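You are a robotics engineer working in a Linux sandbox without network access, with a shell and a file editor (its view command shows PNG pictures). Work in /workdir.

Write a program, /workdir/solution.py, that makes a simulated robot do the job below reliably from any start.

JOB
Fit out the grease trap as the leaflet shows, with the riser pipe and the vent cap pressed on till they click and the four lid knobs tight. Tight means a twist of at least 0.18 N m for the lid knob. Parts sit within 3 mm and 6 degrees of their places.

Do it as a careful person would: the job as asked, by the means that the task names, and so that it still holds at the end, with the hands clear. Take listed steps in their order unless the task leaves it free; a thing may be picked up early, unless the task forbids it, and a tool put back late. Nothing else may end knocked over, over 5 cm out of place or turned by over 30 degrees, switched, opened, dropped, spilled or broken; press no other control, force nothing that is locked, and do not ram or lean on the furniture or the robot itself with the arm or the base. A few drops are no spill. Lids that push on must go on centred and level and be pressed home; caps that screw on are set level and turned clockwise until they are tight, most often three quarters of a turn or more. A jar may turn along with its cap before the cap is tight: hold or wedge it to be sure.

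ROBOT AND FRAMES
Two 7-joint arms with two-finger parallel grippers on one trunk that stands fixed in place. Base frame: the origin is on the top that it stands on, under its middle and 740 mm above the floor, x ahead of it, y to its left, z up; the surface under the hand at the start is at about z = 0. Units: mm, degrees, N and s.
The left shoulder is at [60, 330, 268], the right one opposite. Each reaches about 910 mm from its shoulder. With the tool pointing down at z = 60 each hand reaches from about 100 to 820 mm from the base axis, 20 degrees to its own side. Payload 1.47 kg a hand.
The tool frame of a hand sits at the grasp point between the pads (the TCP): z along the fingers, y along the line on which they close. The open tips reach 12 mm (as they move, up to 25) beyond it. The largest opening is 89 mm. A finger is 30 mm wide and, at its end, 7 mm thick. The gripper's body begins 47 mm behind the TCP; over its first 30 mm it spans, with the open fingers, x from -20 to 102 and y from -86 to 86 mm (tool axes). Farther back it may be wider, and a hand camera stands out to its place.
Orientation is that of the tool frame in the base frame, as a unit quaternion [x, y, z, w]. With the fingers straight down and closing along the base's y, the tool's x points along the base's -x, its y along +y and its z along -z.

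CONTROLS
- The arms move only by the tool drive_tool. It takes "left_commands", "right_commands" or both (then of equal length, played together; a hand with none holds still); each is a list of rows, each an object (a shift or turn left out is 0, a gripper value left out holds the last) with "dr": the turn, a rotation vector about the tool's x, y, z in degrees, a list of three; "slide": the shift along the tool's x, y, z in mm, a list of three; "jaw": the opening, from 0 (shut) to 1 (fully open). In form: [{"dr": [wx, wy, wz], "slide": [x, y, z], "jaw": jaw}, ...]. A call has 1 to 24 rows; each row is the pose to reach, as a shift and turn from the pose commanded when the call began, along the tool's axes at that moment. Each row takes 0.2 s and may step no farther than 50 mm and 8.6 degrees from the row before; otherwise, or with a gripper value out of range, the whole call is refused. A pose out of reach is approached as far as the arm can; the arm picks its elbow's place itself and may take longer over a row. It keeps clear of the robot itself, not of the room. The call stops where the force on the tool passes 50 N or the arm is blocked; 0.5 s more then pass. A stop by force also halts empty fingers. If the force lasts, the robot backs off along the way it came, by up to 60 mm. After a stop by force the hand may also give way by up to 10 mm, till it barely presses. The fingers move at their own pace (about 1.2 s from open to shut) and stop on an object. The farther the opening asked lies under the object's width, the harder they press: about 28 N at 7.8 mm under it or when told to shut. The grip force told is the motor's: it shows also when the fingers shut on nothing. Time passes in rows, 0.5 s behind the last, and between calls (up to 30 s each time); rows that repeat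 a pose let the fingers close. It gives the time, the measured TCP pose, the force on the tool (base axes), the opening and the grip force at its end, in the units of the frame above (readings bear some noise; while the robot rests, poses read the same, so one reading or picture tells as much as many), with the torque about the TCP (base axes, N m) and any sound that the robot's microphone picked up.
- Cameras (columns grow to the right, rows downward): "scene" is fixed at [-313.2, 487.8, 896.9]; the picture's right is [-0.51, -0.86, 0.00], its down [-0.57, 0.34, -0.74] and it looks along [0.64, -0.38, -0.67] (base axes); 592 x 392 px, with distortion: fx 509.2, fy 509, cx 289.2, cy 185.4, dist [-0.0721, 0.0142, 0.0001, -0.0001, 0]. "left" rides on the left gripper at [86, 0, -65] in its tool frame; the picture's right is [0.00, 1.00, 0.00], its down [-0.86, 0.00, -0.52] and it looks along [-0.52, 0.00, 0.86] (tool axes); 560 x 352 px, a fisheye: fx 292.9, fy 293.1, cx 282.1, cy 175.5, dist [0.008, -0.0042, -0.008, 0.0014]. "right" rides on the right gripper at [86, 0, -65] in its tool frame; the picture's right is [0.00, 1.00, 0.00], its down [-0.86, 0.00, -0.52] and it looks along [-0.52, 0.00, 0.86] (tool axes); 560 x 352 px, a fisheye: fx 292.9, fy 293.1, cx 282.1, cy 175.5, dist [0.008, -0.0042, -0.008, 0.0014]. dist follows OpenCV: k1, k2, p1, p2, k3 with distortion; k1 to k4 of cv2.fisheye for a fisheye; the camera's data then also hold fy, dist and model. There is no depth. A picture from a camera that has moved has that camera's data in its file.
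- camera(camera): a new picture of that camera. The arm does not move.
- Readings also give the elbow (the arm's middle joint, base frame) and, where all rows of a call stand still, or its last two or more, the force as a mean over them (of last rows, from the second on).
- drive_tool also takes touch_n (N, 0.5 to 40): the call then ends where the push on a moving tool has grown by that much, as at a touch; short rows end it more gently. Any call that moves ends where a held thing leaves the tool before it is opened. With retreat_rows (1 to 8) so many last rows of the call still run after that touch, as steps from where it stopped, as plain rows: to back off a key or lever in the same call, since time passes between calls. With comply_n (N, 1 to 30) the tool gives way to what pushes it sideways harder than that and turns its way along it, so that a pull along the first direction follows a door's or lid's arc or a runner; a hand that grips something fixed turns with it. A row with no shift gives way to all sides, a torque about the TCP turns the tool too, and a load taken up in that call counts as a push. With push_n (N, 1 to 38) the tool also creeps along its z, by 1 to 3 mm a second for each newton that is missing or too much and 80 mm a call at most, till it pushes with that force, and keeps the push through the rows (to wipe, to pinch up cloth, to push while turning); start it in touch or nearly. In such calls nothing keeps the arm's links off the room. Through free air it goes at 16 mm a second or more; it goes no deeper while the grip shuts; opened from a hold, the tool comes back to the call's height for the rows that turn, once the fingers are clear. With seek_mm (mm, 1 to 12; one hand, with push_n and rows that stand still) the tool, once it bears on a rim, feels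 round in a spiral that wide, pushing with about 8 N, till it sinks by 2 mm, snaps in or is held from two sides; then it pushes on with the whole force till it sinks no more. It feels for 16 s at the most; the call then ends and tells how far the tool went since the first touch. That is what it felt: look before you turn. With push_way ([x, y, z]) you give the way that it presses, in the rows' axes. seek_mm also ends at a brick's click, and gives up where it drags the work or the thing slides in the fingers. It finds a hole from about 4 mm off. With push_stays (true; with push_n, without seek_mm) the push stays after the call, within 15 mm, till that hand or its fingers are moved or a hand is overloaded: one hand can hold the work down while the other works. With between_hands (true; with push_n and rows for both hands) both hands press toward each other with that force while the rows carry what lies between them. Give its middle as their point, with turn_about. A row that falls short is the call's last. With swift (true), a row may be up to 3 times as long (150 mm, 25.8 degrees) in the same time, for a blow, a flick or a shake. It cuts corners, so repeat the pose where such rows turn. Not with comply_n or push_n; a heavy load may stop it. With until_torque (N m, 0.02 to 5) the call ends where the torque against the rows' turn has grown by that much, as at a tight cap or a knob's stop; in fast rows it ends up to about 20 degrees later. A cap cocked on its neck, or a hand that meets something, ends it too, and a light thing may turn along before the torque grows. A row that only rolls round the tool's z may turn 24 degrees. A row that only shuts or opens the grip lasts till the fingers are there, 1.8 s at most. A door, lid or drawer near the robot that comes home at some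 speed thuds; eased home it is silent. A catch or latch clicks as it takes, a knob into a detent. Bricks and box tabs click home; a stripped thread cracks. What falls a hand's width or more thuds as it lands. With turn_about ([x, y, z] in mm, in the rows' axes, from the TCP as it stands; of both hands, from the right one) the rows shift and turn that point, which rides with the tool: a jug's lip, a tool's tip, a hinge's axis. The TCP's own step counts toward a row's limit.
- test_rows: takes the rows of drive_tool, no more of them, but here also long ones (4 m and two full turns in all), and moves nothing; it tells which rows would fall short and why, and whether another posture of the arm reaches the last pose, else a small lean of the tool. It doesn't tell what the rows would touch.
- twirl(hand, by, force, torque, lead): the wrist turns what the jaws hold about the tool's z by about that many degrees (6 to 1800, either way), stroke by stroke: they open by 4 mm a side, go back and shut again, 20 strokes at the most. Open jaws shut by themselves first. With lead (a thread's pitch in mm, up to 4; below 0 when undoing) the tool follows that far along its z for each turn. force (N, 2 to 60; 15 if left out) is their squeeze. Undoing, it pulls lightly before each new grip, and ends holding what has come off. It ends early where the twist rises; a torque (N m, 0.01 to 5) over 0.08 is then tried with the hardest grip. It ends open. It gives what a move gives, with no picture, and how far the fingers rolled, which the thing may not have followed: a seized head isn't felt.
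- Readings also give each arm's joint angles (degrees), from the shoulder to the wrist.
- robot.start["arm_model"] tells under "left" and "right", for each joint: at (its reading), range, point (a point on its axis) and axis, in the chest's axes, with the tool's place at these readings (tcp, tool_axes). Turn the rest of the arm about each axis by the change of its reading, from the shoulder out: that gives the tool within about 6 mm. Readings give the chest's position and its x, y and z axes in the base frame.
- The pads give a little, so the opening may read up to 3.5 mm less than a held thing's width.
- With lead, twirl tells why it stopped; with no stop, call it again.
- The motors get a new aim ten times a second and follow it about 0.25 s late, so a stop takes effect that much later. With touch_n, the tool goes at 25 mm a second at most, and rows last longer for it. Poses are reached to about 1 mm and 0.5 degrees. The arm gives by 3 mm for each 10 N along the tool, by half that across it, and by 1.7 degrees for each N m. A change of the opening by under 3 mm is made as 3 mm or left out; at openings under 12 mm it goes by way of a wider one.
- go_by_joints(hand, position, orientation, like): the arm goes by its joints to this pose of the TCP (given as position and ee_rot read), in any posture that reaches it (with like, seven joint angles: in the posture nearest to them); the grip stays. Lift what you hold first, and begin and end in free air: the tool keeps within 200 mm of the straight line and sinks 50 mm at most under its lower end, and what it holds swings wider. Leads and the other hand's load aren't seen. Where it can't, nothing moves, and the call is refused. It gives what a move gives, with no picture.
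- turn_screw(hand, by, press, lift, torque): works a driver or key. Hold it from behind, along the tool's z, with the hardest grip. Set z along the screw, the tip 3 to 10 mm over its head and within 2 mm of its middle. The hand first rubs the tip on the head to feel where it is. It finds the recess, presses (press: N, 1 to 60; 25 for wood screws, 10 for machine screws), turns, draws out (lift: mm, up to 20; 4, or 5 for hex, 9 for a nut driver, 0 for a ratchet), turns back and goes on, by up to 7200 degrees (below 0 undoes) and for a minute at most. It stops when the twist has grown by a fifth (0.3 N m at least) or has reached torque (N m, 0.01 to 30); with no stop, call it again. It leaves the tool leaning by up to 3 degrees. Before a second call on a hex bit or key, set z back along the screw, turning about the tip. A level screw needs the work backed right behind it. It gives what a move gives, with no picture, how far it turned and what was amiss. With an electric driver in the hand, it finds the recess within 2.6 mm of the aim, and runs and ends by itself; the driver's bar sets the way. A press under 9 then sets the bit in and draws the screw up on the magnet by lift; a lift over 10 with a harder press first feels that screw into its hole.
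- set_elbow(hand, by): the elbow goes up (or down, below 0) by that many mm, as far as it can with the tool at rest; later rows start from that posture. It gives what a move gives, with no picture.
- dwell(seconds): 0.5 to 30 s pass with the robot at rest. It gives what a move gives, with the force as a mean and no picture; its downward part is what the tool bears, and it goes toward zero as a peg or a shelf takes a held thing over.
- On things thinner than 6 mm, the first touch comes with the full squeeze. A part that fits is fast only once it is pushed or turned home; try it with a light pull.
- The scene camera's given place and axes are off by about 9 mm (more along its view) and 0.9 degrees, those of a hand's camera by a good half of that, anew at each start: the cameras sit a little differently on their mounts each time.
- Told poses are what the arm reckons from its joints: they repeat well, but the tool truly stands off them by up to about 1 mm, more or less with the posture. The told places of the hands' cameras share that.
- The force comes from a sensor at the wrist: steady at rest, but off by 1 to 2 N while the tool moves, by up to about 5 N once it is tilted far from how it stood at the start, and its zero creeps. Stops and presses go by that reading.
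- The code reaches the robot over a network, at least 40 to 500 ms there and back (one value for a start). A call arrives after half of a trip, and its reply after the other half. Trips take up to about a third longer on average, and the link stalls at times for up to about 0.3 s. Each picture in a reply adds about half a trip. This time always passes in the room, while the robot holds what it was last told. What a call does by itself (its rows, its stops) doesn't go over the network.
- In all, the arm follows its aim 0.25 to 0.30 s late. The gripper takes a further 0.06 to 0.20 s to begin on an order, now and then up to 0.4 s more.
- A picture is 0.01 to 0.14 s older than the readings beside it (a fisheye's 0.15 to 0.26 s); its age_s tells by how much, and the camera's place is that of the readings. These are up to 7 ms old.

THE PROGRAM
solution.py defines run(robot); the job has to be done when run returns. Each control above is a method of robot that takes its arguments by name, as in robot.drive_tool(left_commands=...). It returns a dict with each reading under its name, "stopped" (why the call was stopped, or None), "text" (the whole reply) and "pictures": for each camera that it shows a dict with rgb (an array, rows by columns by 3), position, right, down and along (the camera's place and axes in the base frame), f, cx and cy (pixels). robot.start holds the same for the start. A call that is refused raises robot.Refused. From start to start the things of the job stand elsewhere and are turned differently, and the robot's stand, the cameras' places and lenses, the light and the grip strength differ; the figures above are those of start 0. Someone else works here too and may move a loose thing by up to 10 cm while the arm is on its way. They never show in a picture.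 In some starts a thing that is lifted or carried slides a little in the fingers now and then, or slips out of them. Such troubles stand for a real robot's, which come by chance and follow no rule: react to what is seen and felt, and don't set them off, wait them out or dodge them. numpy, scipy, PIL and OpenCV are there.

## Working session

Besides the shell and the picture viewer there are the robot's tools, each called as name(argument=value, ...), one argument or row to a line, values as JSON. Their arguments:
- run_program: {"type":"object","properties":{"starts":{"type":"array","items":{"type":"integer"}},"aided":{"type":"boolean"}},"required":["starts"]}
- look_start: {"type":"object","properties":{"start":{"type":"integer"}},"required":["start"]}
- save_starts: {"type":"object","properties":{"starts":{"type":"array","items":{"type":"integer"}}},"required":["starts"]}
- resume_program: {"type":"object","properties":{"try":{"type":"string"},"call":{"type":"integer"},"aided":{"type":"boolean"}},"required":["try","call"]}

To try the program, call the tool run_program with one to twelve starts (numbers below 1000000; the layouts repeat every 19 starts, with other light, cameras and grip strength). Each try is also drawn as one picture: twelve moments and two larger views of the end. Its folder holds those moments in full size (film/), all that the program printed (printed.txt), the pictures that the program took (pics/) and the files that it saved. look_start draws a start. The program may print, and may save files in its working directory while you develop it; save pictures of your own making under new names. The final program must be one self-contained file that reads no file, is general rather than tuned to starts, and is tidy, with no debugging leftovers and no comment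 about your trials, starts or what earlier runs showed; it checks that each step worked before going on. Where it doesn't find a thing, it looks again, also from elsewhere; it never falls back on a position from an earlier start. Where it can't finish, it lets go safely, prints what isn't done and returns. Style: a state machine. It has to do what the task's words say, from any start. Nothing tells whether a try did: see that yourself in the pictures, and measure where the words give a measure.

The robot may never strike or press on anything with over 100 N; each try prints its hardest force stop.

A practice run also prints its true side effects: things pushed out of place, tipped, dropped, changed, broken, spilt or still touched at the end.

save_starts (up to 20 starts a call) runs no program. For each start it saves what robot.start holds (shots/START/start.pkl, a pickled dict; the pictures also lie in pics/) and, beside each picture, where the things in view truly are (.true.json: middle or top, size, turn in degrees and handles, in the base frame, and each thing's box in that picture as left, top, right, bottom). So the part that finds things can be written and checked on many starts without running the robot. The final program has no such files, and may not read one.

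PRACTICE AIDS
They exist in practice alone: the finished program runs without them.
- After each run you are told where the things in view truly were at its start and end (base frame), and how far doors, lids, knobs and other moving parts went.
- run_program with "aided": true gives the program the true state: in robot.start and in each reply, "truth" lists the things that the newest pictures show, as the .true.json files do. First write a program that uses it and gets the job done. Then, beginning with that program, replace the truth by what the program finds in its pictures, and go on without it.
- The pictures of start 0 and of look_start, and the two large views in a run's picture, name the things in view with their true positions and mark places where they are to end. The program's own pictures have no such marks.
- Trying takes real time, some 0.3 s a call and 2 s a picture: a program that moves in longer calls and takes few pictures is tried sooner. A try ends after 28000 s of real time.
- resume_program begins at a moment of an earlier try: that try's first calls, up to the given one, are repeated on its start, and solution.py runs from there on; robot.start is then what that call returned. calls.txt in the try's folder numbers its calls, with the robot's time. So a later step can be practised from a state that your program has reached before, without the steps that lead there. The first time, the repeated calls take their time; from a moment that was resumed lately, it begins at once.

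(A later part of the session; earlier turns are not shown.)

```bash
cd /workdir; cat src/m_job*
```

```text
# ---------------------------------------------------------------------------
# The job, as a state machine
# ---------------------------------------------------------------------------

ORDER = ("riser", "inlet baffle", "outlet baffle", "basket", "lid", "knob", "cap")
TOUCH = 4.0                         # N
SNUG, FIRM = 0.3, 0.42              # N m; well over the twist asked for, since the wrist's reading is jumpy
MOST_SETBACKS, MOST_PLANS = 10, 16  # for one part


class State(Enum):
    SURVEY = auto()
    CHOOSE = auto()
    LOCATE = auto()
    PLAN = auto()
    DRAG = auto()
    PICK = auto()
    SET_DOWN = auto()
    INSERT = auto()
    PRESS = auto()
    SCREW = auto()
    VERIFY = auto()
    RECOVER = auto()
    FINISH = auto()
    END = auto()


class Job:
    """Each state is a method of the same name that gives the next state."""

    def __init__(self, robot):
        self.robot = robot
        self.scene = Scene()
        self.hands = [Hand(robot, name) for name in HANDS]
        self.planner = Planner(self.scene, self.hands)
        self.mover = Mover(self.planner)
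        self.eyes = Eyes(self.mover)
        self.state = State.SURVEY
        self.thing = None           # the part at work
        self.transfer = self.nudge = None
        self.setbacks = self.plans = 0
        self.doubts = 0             # how often it was seen to sit wrong since it was put in
        self.tank_moved = False
        self.clicks = 0             # how many had been heard when it was picked up

    @property
    def clicked(self):
        return sum(hand.clicks for hand in self.hands) > self.clicks

    def run(self):
        while self.state is not State.END:
            trace('state', self)
            try:
                self.state = getattr(self, self.state.name.lower())()
            except (Setback, self.robot.Refused) as why:
                print(f"Setback in {self.state.name}: {why}")
                self.setbacks += 4 if isinstance(why, Bump) else 1
                self.tank_moved |= isinstance(why, TankMoved)
                self.state = State.RECOVER if self.setbacks <= MOST_SETBACKS else State.FINISH

    def survey(self):
        self.eyes.take_stock()
        for thing in self.scene.things:
            if thing.pose is None and thing.name != "knob":
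                self.eyes.search(thing)
        return State.CHOOSE

    def choose(self):
        self.setbacks = self.plans = 0
        self.planner.refused.clear()
        to_do = [thing for name in ORDER for thing in self.scene.named(name) if not thing.done]
        if not to_do:
            return State.FINISH
        self.thing = min((thing for thing in to_do if thing.name == to_do[0].name), key=lambda thing: thing.pose is None)
        return State.LOCATE

    def locate(self):
        thing, tank = self.thing, self.scene.tank
        if thing.name == "lid" or tank.pose is None:
            self.find(tank)
        self.find(thing)
        if thing.name == "riser":
            seat, = thing.part.seats
            off = thing.centre - apply(tank.pose @ seat, thing.model.middle)
            if np.linalg.norm(off[:2]) < 5 and abs(off[2]) < thing.part.slack + 3:
                thing.seat = seat
                return State.PRESS
        return State.PLAN

    def find(self, thing):
        if not (thing.pose is not None and self.eyes.inspect(thing)) and not self.eyes.search(thing):
            self.setbacks += 2
            raise Setback(f"the {thing.name} is nowhere to be seen")

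    def plan(self):
        self.plans += 1
        if self.plans > MOST_PLANS:
            return State.FINISH
        thing, planner = self.thing, self.planner
        self.transfer = planner.next_transfer(thing) or self.make_room(planner.next_transfer)
        if self.transfer is None and (tilt(thing.pose) > 10 or thing.centre[2] > RIM):
            self.nudge = planner.nudge(thing)
            if self.nudge:
                return State.DRAG
            self.transfer = self.make_room(planner.nudge)
        if self.transfer is None:
            planner.refused.clear()
            raise Setback(f"no hand can take the {thing.name} as it lies")
        trace('plan', self.transfer)
        return State.PICK

    def make_room(self, plan_for):
        """A transfer that takes a loose part out of the way of the one at work, or None."""
        other = self.planner.in_the_way(self.thing, plan_for)
        if other is None:
            return None
        if not self.eyes.inspect(other):
            other.pose = None
            raise Setback(f"the {other.name} is no longer where it was")
        return self.planner.aside(other, away_from=self.thing)

    def drag(self):
        """Draws a fallen part out of a corner in which no grip can be had."""
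        thing, (hand, reach, way) = self.thing, self.nudge
        trace('drag', hand, (reach.tool[:3, 3], round(180 - tilt(reach.tool)), way))
        self.mover.go(hand, reach.above, reach.posture)
        hand.open_to(0)
        self.lower(hand, raised(reach.tool, 15))
        hand.move(raised(reach.tool, -40), 5, touch_n=TOUCH)
        if hand.stopped:
            hand.push_down(8, 3)
            hand.push_down(8, 15, way)
        trace('dragged', hand, (hand.tool[:3, 3], hand.force, hand.stopped))
        thing.pose, thing.lost = pose(way) @ thing.pose, True
        self.withdraw(hand)
        return State.LOCATE

    def pick(self):
        thing, hand, grip, reach = self.transfer.thing, self.transfer.hand, self.transfer.grip, self.transfer.pick
        self.planner.refused.append((hand, reach.above))
        self.mover.go(hand, reach.above, reach.posture)
        hand.open_to(reach.opening)
        top = apply(thing.pose, thing.model.skin)[:, 2].max()
        hover = max(15, top + 18 - apply(backed(reach.tool), (0, 0, tip_depth(reach.opening)))[2])
        self.lower(hand, raised(backed(reach.tool), hover))
        view = hand.look()
        stands = tilt(thing.pose) < 5 and thing.name in ROUND_PARTS
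        T = self.eyes.refit(thing, [view], SLIDE if stands else 3 * SLIGHTLY)
        if T is None:
            raise Setback(f"the {thing.name} is no longer where it was")
        tool = T @ inv(thing.pose) @ reach.tool
        self.eyes.note(thing, T, [view])
        if distance(thing, thing.pose, reach.tool @ inv(grip.tool)) > 7:
            raise Setback(f"the {thing.name} lies otherwise than planned for")
        hand.move(raised(backed(tool), hover))
        for goal in (backed(tool), tool):
            if not hand.is_at(goal) and not hand.move(goal, 10, touch_n=TOUCH) and not hand.is_at(goal):
                self.withdraw(hand)
                raise Setback(f"the hand met something above the {thing.name}")
        hand.open_to(0)
        trace('gripped', hand, hand.opening)
        if abs(hand.opening - grip.width) > 4.5:
            hand.open_to(reach.opening)
            self.withdraw(hand)
            raise Setback(f"the fingers did not get the {thing.name} properly")
        hand.load, hand.load_pose = thing, inv(grip.tool)
        thing.seat, self.clicks = None, sum(hand.clicks for hand in self.hands)
        way = self.planner.way_out(hand)
        steps = [3 * UP, way, 27 * UP] if is_cramped(tool) else [10 * UP, way, 20 * UP] if way.any() else [30 * UP]
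        if not all(hand.move(pose(step) @ hand.aim, 8, touch_n=18) for step in steps):
            self.check_load(hand)
            hand.move(tool, 10, touch_n=TOUCH)
            self.let_go(hand, reach.opening)
            raise Setback(f"the {thing.name} does not come up freely")
        self.planner.refused.pop()
        self.lift(hand)
        return State.SET_DOWN if self.transfer.seat is None else State.INSERT

    def lift(self, hand):
        try:
            hand.rise()
        finally:
            self.check_load(hand)

    def lower(self, hand, goal):
        """Goes down to a pose in free air, ready to stop at a touch."""
        if not hand.move(goal, 20, touch_n=TOUCH + 2):
            self.check_load(hand)
            raise Setback(f"the {hand.name} hand was stopped on its way down: {hand.stopped}")

    def check_load(self, hand):
        """Notes the loss of a thing that has slipped out of the fingers."""
        if hand.load and hand.opening < self.transfer.grip.width - 6:
            thing, below = hand.load, hand.tool @ hand.load_pose
            thing.pose, thing.certainty, thing.lost = raised(below, -below[2, 3]), 0.0, True
            hand.load = None
            raise Setback(f"the {thing.name} slipped out of the fingers")

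    def look_at_load(self, hand):
        view = hand.look()
        self.check_load(hand)
        self.eyes.refit_load(hand, view)
        return View(view.camera, view.rgb, view.tool, view.opening, hand.load_solids)

    def let_go(self, hand, opening):
        hand.load.pose, hand.load = hand.tool @ hand.load_pose, None
        hand.open_to(opening)
        self.withdraw(hand)

    @staticmethod
    def withdraw(hand):
        if not hand.is_at(backed(hand.aim)):
            hand.move(backed(hand.aim), 10)
        hand.move(raised(hand.aim, 30), 10)
        hand.rise()

    def set_down(self):
        hand, reach = self.transfer.hand, self.transfer.place
        self.mover.go(hand, reach.above, reach.posture)
        self.look_at_load(hand)
        tool = self.transfer.goal @ inv(hand.load_pose)
        self.lower(hand, raised(tool, 25))
        hand.move(raised(tool, -5), 2, touch_n=2.5)
        self.check_load(hand)
        trace('set down', hand, (hand.tool[2, 3] - tool[2, 3]).round(1))
        self.let_go(hand, reach.opening + 4)
        return State.LOCATE

    def insert(self):
        thing, hand, reach = self.thing, self.transfer.hand, self.transfer.place
        tank, slack, entry = self.scene.tank, thing.part.slack, thing.part.entry - self.transfer.release
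        seat = raised(self.transfer.seat, self.transfer.release)
        seat = seat @ turn(z=bearing(inv(tank.pose @ seat) @ self.transfer.goal))

        def aim():
            """The tool's pose with the load in its seat, as a fresh look gives it."""
            view = self.look_at_load(hand)
            if thing.name != "lid":
                self.eyes.refit_tank([view])
            return tank.pose @ seat @ inv(hand.load_pose)

        def short():
            return hand.tool[2, 3] - tool[2, 3]

        def feel_down():
            hand.move(raised(tool, -3), 5, touch_n=TOUCH)
            self.check_load(hand)
            trace('inserted', hand, (short().round(1), hand.force))

        self.mover.go(hand, reach.above, reach.posture)
        tool = aim()
        hand.move(raised(tool, max(short(), entry + 12)))
        self.lower(hand, raised(tool, entry + 12))
        tool = aim()
        hand.move(raised(tool, entry + 5), 5, touch_n=TOUCH)
        feel_down()
        if short() > slack:
            tool = aim()
        if short() > max(slack, entry - 4):
            hand.move(raised(hand.aim, 5), 5)
            hand.move(raised(tool, entry + 4), 5, touch_n=TOUCH)
            feel_down()
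        if short() > max(slack, entry - 4):
            hand.push_down(8, 3, seek_mm=4)
            trace('sought', hand, (short().round(1), hand.force))
        for _ in range(2):
            if slack < short() < entry - 2:
                hand.push_down(10, 15, comply_n=3)
                trace('eased', hand, (short().round(1), hand.force))
        self.check_load(hand)
        if short() > slack:
            thing.certainty = 0.0
            raise Setback(f"the {thing.name} did not go in")
        if thing.name == "riser":
            hand.push_down(12)
            trace('pushed', hand, short().round(1))
        thing.seat, self.doubts = self.transfer.seat, 0
        self.let_go(hand, reach.opening)
        return self.after_seating()

    def after_seating(self):
        return {"riser": State.PRESS, "cap": State.PRESS, "knob": State.SCREW}.get(self.thing.name, State.VERIFY)

    def come_down_on(self, thing, height, openings):
        """Brings a hand to hover over a seated part; gives the hand and the pose with the tips at that height on it."""
        tank = self.scene.tank
        thing.pose = tank.pose @ thing.seat
        hand, reach = self.planner.from_above(thing, (0, 0, height), openings)
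        if hand is None:
            raise Setback(f"no hand can get at the {thing.name} from above")
        self.mover.go(hand, reach.above, reach.posture)
        hand.open_to(openings[0])
        self.lower(hand, raised(reach.tool, 2 * thing.model.middle[2] - height + thing.part.slack + 14))
        view = hand.look()
        self.eyes.refit_tank([view])
        seated = thing.pose
        fits = []
        for rise in np.arange(0, thing.part.slack + 1, 4):
            thing.pose = raised(seated, rise)
            fits.append(self.eyes.refit(thing, [view], (2, 2, 5, 0, 0, 0)))
        thing.pose = seated
        if all(T is None or np.linalg.norm(T[:2, 3] - seated[:2, 3]) > 5 for T in fits):
            thing.seat = None
            raise Setback(f"the {thing.name} is not in its place")
        tool = pose(apply(seated, (0, 0, height + tip_depth(openings[1]))), reach.tool[:3, :3])
        hand.move(raised(tool, hand.aim[2, 3] - tool[2, 3]))
        return hand, tool

    def press(self):
        thing = self.thing
        opening = 25 if thing.name == "riser" else 0
        hand, tool = self.come_down_on(thing, 2 * thing.model.middle[2], (opening, opening))
        hand.move(raised(tool, -4), 5, touch_n=TOUCH)
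        trace('press touch', hand, (hand.tool[2, 3] - tool[2, 3]).round(1))
        for force in (14, 24, 32, 38, 42, 46):
            if force <= 38:
                hand.push_down(force, 6)
            else:
                hand.drive([{"slide": [0, 0, 1.2]}] * 4)
            trace('press', hand, (force, (hand.tool[2, 3] - tool[2, 3]).round(1), self.clicked, hand.force, hand.opening))
            if self.clicked or hand.stopped:
                break
        hand.move(raised(hand.tool, 25), 5)
        hand.rise()
        if not self.clicked:
            raise Setback(f"the {thing.name} did not click")
        return State.VERIFY

    def screw(self):
        thing = self.thing
        hand, tool = self.come_down_on(thing, 7, (44, 27))
        for _ in range(6):
            self.lower(hand, raised(hand.aim, tool[2, 3] + 3 - hand.aim[2, 3]))
            tight = hand.twirl(by=1800, force=20, torque=SNUG, lead=1.0)
            if hand.stopped:
                break
        trace('twirl', hand, (tight, (hand.tool[2, 3] - tool[2, 3]).round(1), hand.joints[6]))
        if tight:
            holds = [hand.twirl(by=45, force=20, torque=FIRM) for _ in range(2)]
            trace('twirl', hand, holds)
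            tight = holds[-1] or hand.twirl(by=30, force=20, torque=SNUG)
        trace('twist', hand)
        hand.open_to(44)
        self.withdraw(hand)
        if not tight:
            self.planner.refused.append((hand, hand.arrival))
            raise Setback("the knob is not tight")
        return State.VERIFY

    def verify(self):
        thing, tank = self.thing, self.scene.tank
        self.scene.put(tank, tank.pose)
        views = self.eyes.look_at(thing, 2 + bool(self.doubts))
        if thing.name != "lid":
            self.eyes.refit_tank(views)
        T = self.eyes.refit(thing, views, FREE)
        if T is None or not self.sits_right(T, views):
            self.doubts += 1
            if self.doubts > 1 and thing.name not in ROUND_PARTS:
                thing.seat, thing.certainty = None, 0.0
            raise Setback(f"the {thing.name} is not seen to sit right")
        thing.done = True
        if thing.name == "lid":
            self.scene.close_tank()
        return State.CHOOSE

    def sits_right(self, T, views):
        model = self.thing.model
        off = apply(T, model.middle) - self.thing.centre
        trace('verify', self.thing, (off, round(tilt(T), 1), round(mark_evidence(model, T, views, ()), 1)))
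        return np.linalg.norm(off[:2]) < 5 and -5 < off[2] < 2.8 and tilt(T) < 7 and mark_evidence(model, T, views, ()) > -1

    def recover(self):
        for hand in self.hands:
            self.lift(hand)
        if self.thing is None:
            return State.SURVEY
        if self.tank_moved:
            self.find(self.scene.tank)
            self.tank_moved = False
        if any(hand.load for hand in self.hands):
            to_seat = self.transfer.thing is self.thing and self.setbacks % 3 != 0
            self.transfer = self.planner.onward(self.transfer, to_seat) or self.transfer
            trace('plan', self.transfer)
            return State.SET_DOWN if self.transfer.seat is None else State.INSERT
        return State.LOCATE if self.thing.seat is None else self.after_seating()

    def finish(self):
        for hand, step in itertools.product(self.hands, (self.put_aside, self.put_straight_down, self.mover.park)):
            try:
                step(hand)
            except (Setback, self.robot.Refused) as why:
                print(f"Setback in {self.state.name}: {why}")
        undone = [thing.name for name in ORDER for thing in self.scene.named(name) if not thing.done]
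        print("Not done: " + ", ".join(undone) if undone else "The grease trap is fitted out.")
        return State.END

    def put_aside(self, hand):
        plan = hand.load and self.planner.onward(self.transfer, to_seat=False)
        if plan:
            self.transfer = plan
            self.set_down()

    def put_straight_down(self, hand):
        if hand.load:
            hand.move(raised(hand.aim, -lowest(hand.aim, hand.skin(16))), 15, touch_n=TOUCH)
            self.let_go(hand, hand.opening + 12)
```

View /workdir/runs/046_start151/film.png

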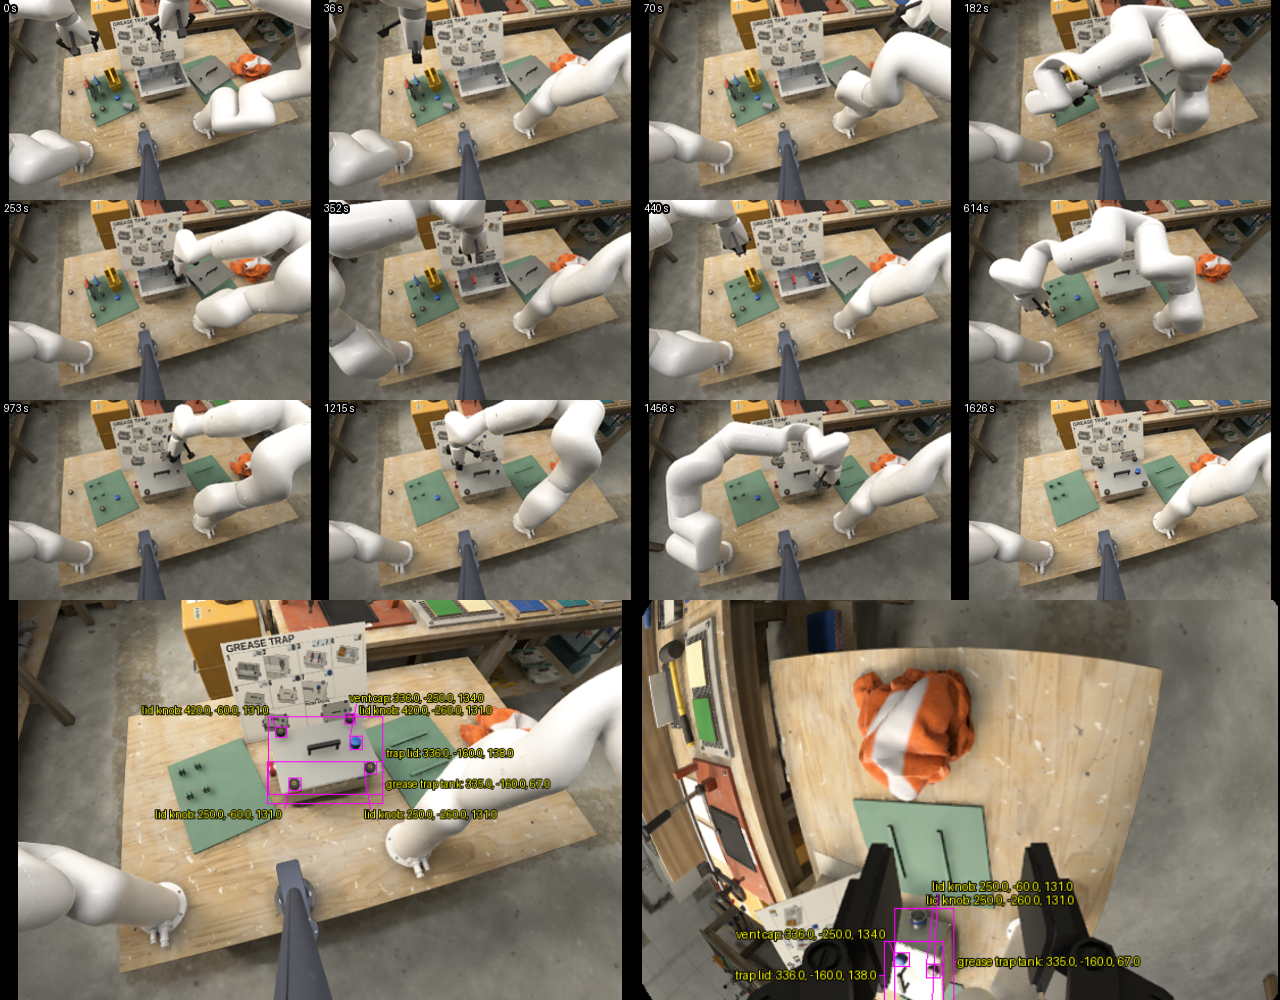

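```bash
cd /workdir; cat src/j_plan*
```

```text
# ---------------------------------------------------------------------------
# Planning: grips, vantage points and routes that keep clear
# ---------------------------------------------------------------------------

CRUISE = (185.0, 160.0, 142.0)      # heights at which the hand's or its load's lowest point travels
LINK_RADIUS = 56.0
LEAST_GAP, ROUTE_GAP = 2.5, 22.0
MOST_STRAIN = 6.5
PICK_MARGINS, PLACE_MARGINS = (19, 9), (11, 7)      # how much wider than a part the fingers open, the best choice first
# The room that the robot keeps free around its own stand.
KEPT_FREE = [cylinder(radius, z, x, y) for y in (-330, 330) for radius, z, x in (
    (64, (30, 230), 60), (62, (90, 165), 68), (67, (33, 95), 76), (59, (24, 33), 76), (53, (15, 24), 76))]
KEPT_FREE += [cylinder(63, (0, 100)), box((-115, 90), 45, (65, 125))]


@lru_cache(maxsize=None)
def gripper_skin(opening, step):
    return skin(fingers(opening) + PALM, step)


def hand_skin(opening, step, load=None):
    """Points on the gripper and on its load, a pair of a model and its pose in the tool's frame."""
    points = gripper_skin(round(opening), step)
    return points if load is None else np.vstack([points, apply(load[1], load[0].skin)])


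def lowest(tool, points):
    return (points @ tool[2, :3]).min() + tool[2, 3]


def from_stand(point):
    return np.hypot(point[0] - 60, abs(point[1]) - 330)


def is_cramped(tool):
    return from_stand(tool[:3, 3]) < 130


def backed(tool):
    """Where the fingers come straight down to; askew or by a stand, they go on from there along their length."""
    return tool @ shift(z=-28 * (abs(tool[2, 1]) > 0.07 or is_cramped(tool)))


def forearm(joint_points):
    """Points along the arm from the elbow to the flange."""
    elbow, wrist, flange = (joint_points[..., k, :] for k in (3, 4, 6))
    return np.concatenate([np.linspace(elbow, wrist, 7), np.linspace(wrist, flange, 4)])


@dataclass
class Reach:
    """A tool pose near the work, with the pose straight above it at which the hand arrives."""
    tool: np.ndarray
    above: np.ndarray
    posture: np.ndarray
    opening: float
    cost: float


@dataclass
class Transfer:
    thing: Thing
    hand: "Hand"
    grip: Grip
    pick: Reach
    place: Reach
    seat: np.ndarray = None         # None where the part is only set down, to be taken anew
    release: float = 0.0

    @property
    def goal(self):
        return self.place.tool @ inv(self.grip.tool)

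    @property
    def cost(self):
        return self.grip.cost + self.pick.cost + self.place.cost + 0.5 * self.hand.parked


class Planner:
    def __init__(self, scene, hands):
        self.scene, self.hands = scene, hands
        self.refused = []           # pairs of a hand and a pose that it would not go to

    def obstacles(self, hand, without=(), idle_parked=True):
        other, = (other for other in self.hands if other is not hand)
        q = REST if idle_parked else other.joints
        tool, points, _ = (values[0] for values in other.arm.forward(q))
        links = [rod(points[a], points[b], LINK_RADIUS + 12) for a, b in ((0, 3), (3, 4))]
        links += [rod(points[4], apply(tool, (0, 0, 25)), 110), cylinder(LINK_RADIUS + 12, (170, 420), *points[0, :2])]
        return self.scene.obstacles(without) + KEPT_FREE + links

    def was_refused(self, hand, T):
        near = [other for who, other in self.refused if who is hand and np.linalg.norm(T[:3, 3] - other[:3, 3]) < 50]
        return len(near) > 2 or any(np.linalg.norm(rotvec(inv(T) @ other)) < 35 for other in near)

    def posture(self, hand, q, poses, obstacles):
        """The posture in which the arm ends when it goes from q through the poses, and the strain on the way."""
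        path = [q]
        for T in poses:
            (q,), (reached,) = hand.arm.solve(T, q)
            if not reached or not hand.arm.allowed(q):
                return None, np.inf
            path.append(q)
        links = forearm(hand.arm.forward(np.array(path))[1])
        if min(clearance(links, obstacles, 99), links[..., 2].min()) < LINK_RADIUS + 8:
            return None, np.inf
        return q, max(hand.arm.strain(step) for step in path)

    def gap(self, tool, openings, obstacles):
        """The gripper's least distance from the obstacles on its way straight down to tool."""
        points = apply(tool, np.vstack([hand_skin(opening, 8) for opening in openings]))
        is_tip = (points - tool[:3, 3]) @ tool[:3, 2] > -20
        tips, body = (min(part[:, 2].min(), clearance(part, self.scene.boards, 30)) for part in (points[is_tip], points[~is_tip]))
        gap = min(clearance(points, obstacles, 20), 3 * tips - 1.5, body - 4)
        if gap > 0:
            coarse = apply(tool, hand_skin(openings[0], 16))
            back = (backed(tool) - tool)[:3, 3]
            ways = [back + z * UP for z in (0, 25, 55, 95, 140)]
            if back.any() and not is_cramped(tool):
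                ways += [z * UP for z in (25, 55, 95, 140)]
            gap = clearance(np.array([coarse + way for way in ways]), obstacles, gap)
        return gap

    def best_reach(self, hand, tools, openings, obstacles, load=None):
        """The easiest of the tool poses to come straight down to, or None.

        openings lists the choices, the best first, as pairs of the opening on the way and the one that holds."""
        options = []
        for tool in tools:
            wrist = apply(tool, (0, 0, -246)) - hand.arm.shoulder
            if tool[2, 2] > 0.1 or np.linalg.norm(wrist) > 730:
                continue
            for rank, choice in enumerate(openings):
                gap = self.gap(tool, choice, obstacles)
                if gap > LEAST_GAP:
                    twisted = abs(wrap(bearing(tool) - heading(wrist)))
                    crowded = ramp(from_stand(apply(tool, NOMINAL_MOUNT[:3, 3])), 220, 140)
                    options.append((2 * rank + 14 / gap + 8 * abs(tool[2, 1]) + 3 * crowded, twisted / 200, tool, choice))
                    break
        found = []
        for cost, twisted, tool, choice in sorted(options, key=lambda option: option[0] + option[1]):
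            if len(found) > 5 or any(reach.cost < cost + twisted + 0.3 for reach in found):
                break
            foot = backed(tool) if is_cramped(tool) else tool
            bottom = lowest(foot, hand_skin(choice[1], 16, load))
            heights = [raised(foot, max(cruise - bottom, 45)) for cruise in CRUISE]
            for low in hand.arm.postures(tool)[:3]:
                for level, above in enumerate(heights):
                    posture, strain = self.posture(hand, low, [above], obstacles)
                    if strain < MOST_STRAIN and not self.was_refused(hand, above):
                        found.append(Reach(tool, above, posture, choice[0], cost + twisted + strain + level))
                        break
        return min(found, key=lambda reach: reach.cost, default=None)

    def hold(self, hand, thing, grip, poses, margins):
        """The best reach that holds the thing by grip at one of the poses, or None."""
        count = thing.part.symmetry
        tools = [levelled(thing, T) @ turn(z=360 * k / count) @ grip.tool for T in poses for k in range(count)]
        tools = [tool for tool in tools if abs(tool[2, 1]) < 0.3 or count != ROUND]
        return self.best_reach(hand, tools, [(min(grip.width + margin, grip.room), grip.width) for margin in margins],
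                               self.obstacles(hand, [thing]), (thing.model, inv(grip.tool)))

    def transfer(self, thing, start, goals, leans=(-180, 180), picks=None):
        """The easiest way for one hand to bring the thing from start to one of the goals, or None."""
        picks = {} if picks is None else picks
        best = None
        for grip in sorted(thing.part.grips, key=lambda grip: grip.cost):
            if best and best.cost < grip.cost + 2.5:
                break
            from_above = any(abs(wrap(tilt(goal) + sign * grip.lean)) <= 95 for goal in goals for sign in (-1, 1))
            if not from_above or not leans[0] <= grip.lean <= leans[1]:
                continue
            for hand in self.hands:
                if (hand, grip) not in picks:
                    picks[hand, grip] = self.hold(hand, thing, grip, [start], PICK_MARGINS)
                place = picks[hand, grip] and self.hold(hand, thing, grip, goals, PLACE_MARGINS)
                if place:
                    option = Transfer(thing, hand, grip, picks[hand, grip], place)
                    best = option if best is None or option.cost < best.cost else best
        return best

    def to_seat(self, thing, plan_for):
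        """The first transfer that plan_for gives for the thing's free seats, with the seat noted, or None."""
        tank, seats = self.scene.tank.pose, self.scene.free_seats(thing)
        for release in thing.part.releases:
            plan = plan_for([tank @ raised(seat, thing.part.slack / 2 + release) for seat in seats])
            if plan:
                seat = min(seats, key=lambda seat: np.linalg.norm((tank @ seat - plan.goal)[:3, 3]))
                return replace(plan, seat=seat, release=release)
        return None

    def onward(self, plan, to_seat):
        """The plan made anew for the load as it now sits in the fingers: to a seat, a free spot, or back."""
        hand, thing = plan.hand, plan.thing
        grip = replace(plan.grip, tool=inv(hand.load_pose))

        def plan_for(goals):
            place = self.hold(hand, thing, grip, goals, PLACE_MARGINS)
            return place and Transfer(thing, hand, grip, plan.pick, place)

        return (to_seat and self.to_seat(thing, plan_for)
                or plan_for([pose(spot) @ rest for spot in self.scene.free_spots(thing, 6) for rest in thing.part.rests[0]])
                or plan_for([plan.pick.tool @ inv(plan.grip.tool)]))

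    def direct(self, thing, start):
        picks = {}
        return self.to_seat(thing, lambda seats: self.transfer(thing, start, seats, thing.part.leans, picks))

    def aside(self, thing, away_from=None):
        """A transfer to a free spot from which the thing can go on, or None."""
        picks, rests = {}, thing.part.rests
        spots = [pose(spot) for spot in self.scene.free_spots(thing)
                 if away_from is None or np.linalg.norm(spot - away_from.centre) > thing.model.radius + 200]
        for attitudes in rests:
            plans = []
            for spot, attitude in itertools.product(spots, attitudes):
                goal = spot @ attitude
                plan = self.transfer(thing, thing.pose, [goal], picks=picks)
                if plan and (away_from or self.direct(thing, goal)
                             or attitudes is not rests[0] and self.transfer(thing, goal, [spot @ rests[0][0]])):
                    plans.append(plan)
                if len(plans) == 3:
                    break
            if plans:
                return min(plans, key=lambda plan: plan.cost + np.linalg.norm(plan.goal[:3, 3] - thing.centre) / 80)
        return None

    def next_transfer(self, thing):
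        return self.direct(thing, thing.pose) or self.aside(thing)

    def in_the_way(self, thing, plan_for):
        """A loose part that has to go before plan_for finds a plan for the thing, or None."""
        poses = {other: other.pose for other in sorted(self.scene.neighbours(thing), key=lambda other: other.name in SLOT_X)}
        try:
            for other in poses:
                other.pose = None
                if plan_for(thing):
                    return other
            return None
        finally:
            for other, T in poses.items():
                other.pose = T

    def way_out(self, hand):
        """The least shift that brings the load and the fingers out from under whatever overhangs them."""
        if is_cramped(hand.aim):
            return (backed(hand.aim) - hand.aim)[:3, 3]
        load, solids = apply(hand.aim @ hand.load_pose, hand.load.model.skin), self.scene.solids([hand.load])
        points = apply(hand.aim, hand.skin(12)) + 10 * UP
        for way in np.vstack([np.zeros(3)] + [ring(radius, 0, count=16)[:, :3] for radius in (20, 40, 70)]):
            if not any(solid.hides(load + way + 30 * UP, load[0] + 1e5 * UP, 3 if way.any() else -1.5).any() for solid in solids):
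                if not way.any() or clearance(np.array([points + way / 2, points + way]), solids) > 0:
                    return way
        return np.zeros(3)

    def nudge(self, thing):
        """A hand, a reach that sets its shut fingers on the thing, and a stroke that draws it into the open; or None."""
        small = self.scene.named("knob") + self.scene.named("cap")
        solids, middle = self.scene.obstacles([thing, *small]), thing.model.middle
        body, handle = apply(thing.pose, thing.model.skin), apply(thing.pose, thing.model.paint)
        least = min(clearance(body, solids + self.scene.boards), 0) - 1

        def room(way):
            above = np.array([handle + way + z * UP for z in (20, 60, 100)])
            gaps = [clearance(above, [solid], 150) for solid in solids + KEPT_FREE] + [self.scene.inland(handle + way).min()]
            return -np.sum(np.exp(-np.array(gaps) / 30))

        if thing.part.symmetry == ROUND and abs(thing.pose[2, 2]) < 0.3:
            along, across = unit(thing.pose[:3, 2] * (1, 1, 0)), unit(np.cross(UP, thing.pose[:3, 2]))
            moves = [(slid * along, rolled * across) for slid in (0, -20, 20, -45, 45) for rolled in (0, -12, 12)]
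            spots = [(0, 0, z * middle[2]) for z in (0, -0.6, 0.6)]
        else:
            moves = [(slid, np.zeros(3)) for length in (45, 22, 9) for slid in ring(length, 0, count=16)[:, :3]]
            spots = [(0, y, z * middle[2]) for z in (0, -0.6, 0.6) for y in (0, -40, 40) if abs(y) < thing.model.radius]
        points = apply(thing.pose, middle + spots)
        points[:, 2] = body[:, 2].max() + 1
        moves = [(room(slid + rolled), slid, rolled) for slid, rolled in moves
                 if clearance(np.array([body + (slid + rolled) * share for share in (0.5, 1)]), solids + self.scene.boards) > least]
        for worth, slid, rolled in sorted(moves, key=lambda move: -move[0])[:6]:
            if worth < 0.95 * room(0) + 0.02:
                break
            # A part rolls half as far as the fingers go, and has to stay under the length of their tips.
            stances = ([(heading(rolled) + yaw, 0) for yaw in (0, -20, 20, -40, 40, 180, 160, 200, 140, 220)] if rolled.any()
                       else itertools.product(range(0, 360, 30), (0, -30, 30)))
            tools = [tool_pose(point, yaw, lean) @ shift(x=-13 * np.sign(lean), z=-tip_depth(0))
                     for point, (yaw, lean) in itertools.product(points, stances)]
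            for hand in self.hands:
                obstacles, stroke = self.obstacles(hand, [thing]), slid + 2 * rolled
                reach = self.best_reach(hand, tools, [(0, 0)], obstacles + moved(obstacles, pose(-stroke)))
                if reach:
                    return hand, reach, stroke
        return None

    def from_above(self, thing, point, openings):
        """A hand and a reach that bring the finger tips straight down on a point of a seated thing."""
        tip = apply(thing.pose, point) + tip_depth(openings[1]) * UP
        tools = [tool_pose(tip, bearing(self.scene.tank.pose) + yaw) for yaw in range(0, 360, 15)]
        options = [(hand, self.best_reach(hand, tools, [openings], self.obstacles(hand, [thing]))) for hand in self.hands]
        return min((option for option in options if option[1]), default=(None, None),
                   key=lambda option: option[1].cost + 1.5 * option[0].parked)

    def vantages(self, thing, hands, count, farther=0.0):
        """One of the hands, and poses for it with their postures, that show the thing well from several sides."""
        others, choices = self.scene.solids([thing]), []
        for hand in hands:
            points, obstacles = hand.skin(16), self.obstacles(hand)
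            options = []
            for yaw, pitch in itertools.product(range(0, 360, 30), (0, 18, -18)):
                tool = tool_pose((0, 0, 0), yaw, pitch)
                eye = tool @ hand.camera.mount
                way = eye[:3, :3] @ unit((0, -0.12, 1))
                needed = (CRUISE[-1] + 8 - lowest(tool, points) + eye[2, 3] - thing.centre[2]) / -way[2]
                tool[:3, 3] = thing.centre - way * (max(needed, 130 + 1.1 * thing.model.radius) + farther) - eye[:3, 3]
                if np.linalg.norm(apply(tool, (0, 0, -246)) - hand.arm.shoulder) < 720 and not self.was_refused(hand, tool):
                    view = View(hand.camera, None, tool, hand.opening)
                    worth = view_worth(thing.model, thing.pose, view, others)
                    options.append((worth * (1 if pitch == 0 else 0.8), tool, view.eye[:3, 3]))
            chosen = []
            for worth, tool, eye in sorted(options, key=lambda option: -option[0]):
                if worth == 0 or len(chosen) == count:
                    break
                if all(angle_between(eye - thing.centre, other[3] - thing.centre) > 33 for other in chosen):
                    if clearance(apply(tool, points), obstacles, 30) > 25:
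                        chosen += [(worth, tool, q, eye) for q in hand.arm.postures(tool)[:1]
                                   if self.posture(hand, q, [], obstacles)[1] < 2.5]
            choices.append((sum(option[0] for option in chosen) * (0.8 if hand.parked else 1), hand, chosen))
        _, hand, chosen = max(choices, key=lambda choice: choice[0])
        return hand, [option[1:3] for option in chosen]

    def has_room(self, hand, way):
        """Whether the hand and its load can go straight along way."""
        points, obstacles = apply(hand.aim, hand.skin(16)), self.obstacles(hand, [hand.load], idle_parked=False)
        swept = points + np.linspace(0, 1, 9)[:, None, None] * way
        return clearance(swept, obstacles) > np.clip(clearance(points, obstacles) - 4, 5, ROUTE_GAP)

    def routes(self, hand, goal):
        """Lists of postures that lead to the posture goal with the arm, the hand and its load clear."""
        obstacles = self.obstacles(hand, [hand.load], idle_parked=False)
        points, start = hand.skin(24), hand.joints

        def room(postures, solids):
            tools, joints, _ = hand.arm.forward(postures)
            least = clearance(forearm(joints), solids, LINK_RADIUS + 30) - LINK_RADIUS
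            for tool in tools:
                least = clearance(apply(tool, points), solids, least)
            return least

        def level(postures):
            return min(lowest(tool, points) for tool in hand.arm.forward(postures)[0])

        def is_free(postures):
            return bool(level(postures) > floor and room(postures, far) > ROUTE_GAP and room(postures, near) > tight)

        def is_clear(a, b):
            path = np.linspace(a, b, int(np.abs(b - a).max() / 3) + 2)
            return is_free(path[::5]) and is_free(path)

        # Only what the two ends already lie close to may be passed more closely.
        near, far = [], []
        for solid in obstacles:
            (near if room([start, goal], [solid]) < ROUTE_GAP + 4 else far).append(solid)
        tight = min(ROUTE_GAP, room([start, goal], near) - 4)
        floor = min(CRUISE[-1] - 8, level([start, goal]) - 4)
        if is_clear(start, goal):
            yield [goal]
        vias = hand.arm.waypoints(start, goal)
        height = hand.arm.forward(vias)[0][:, 2, 3] * bool(hand.load)
        onward, outward = [], []
        for via in vias[np.argsort(np.abs(vias - start).sum(axis=1) + np.abs(vias - goal).sum(axis=1) + height)]:
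            if is_free([via]):
                reached, leads_on = is_clear(start, via), is_clear(via, goal)
                if reached and leads_on:
                    yield [via, goal]
                outward += [via] * reached
                onward += [via] * leads_on
        back = [hand.trail[:count] for count in range(1, len(hand.trail) + 1)]
        beginnings = [[via] for via in outward[:20]] + [way for way in back if all(map(is_clear, [start, *way], way))]
        for beginning, via in itertools.product(beginnings, onward[:20]):
            if is_clear(beginning[-1], via):
                yield [*beginning, via, goal]


def levelled(thing, T):
    """A round thing's pose, rolled about its axis so that its y is level."""
    if thing.part.symmetry != ROUND or abs(T[2, 2]) > 0.999:
        return T
    y = unit(np.cross(UP, T[:3, 2]))
    return pose(T[:3, 3], np.column_stack([np.cross(y, T[:3, 2]), y, T[:3, 2]]))
```

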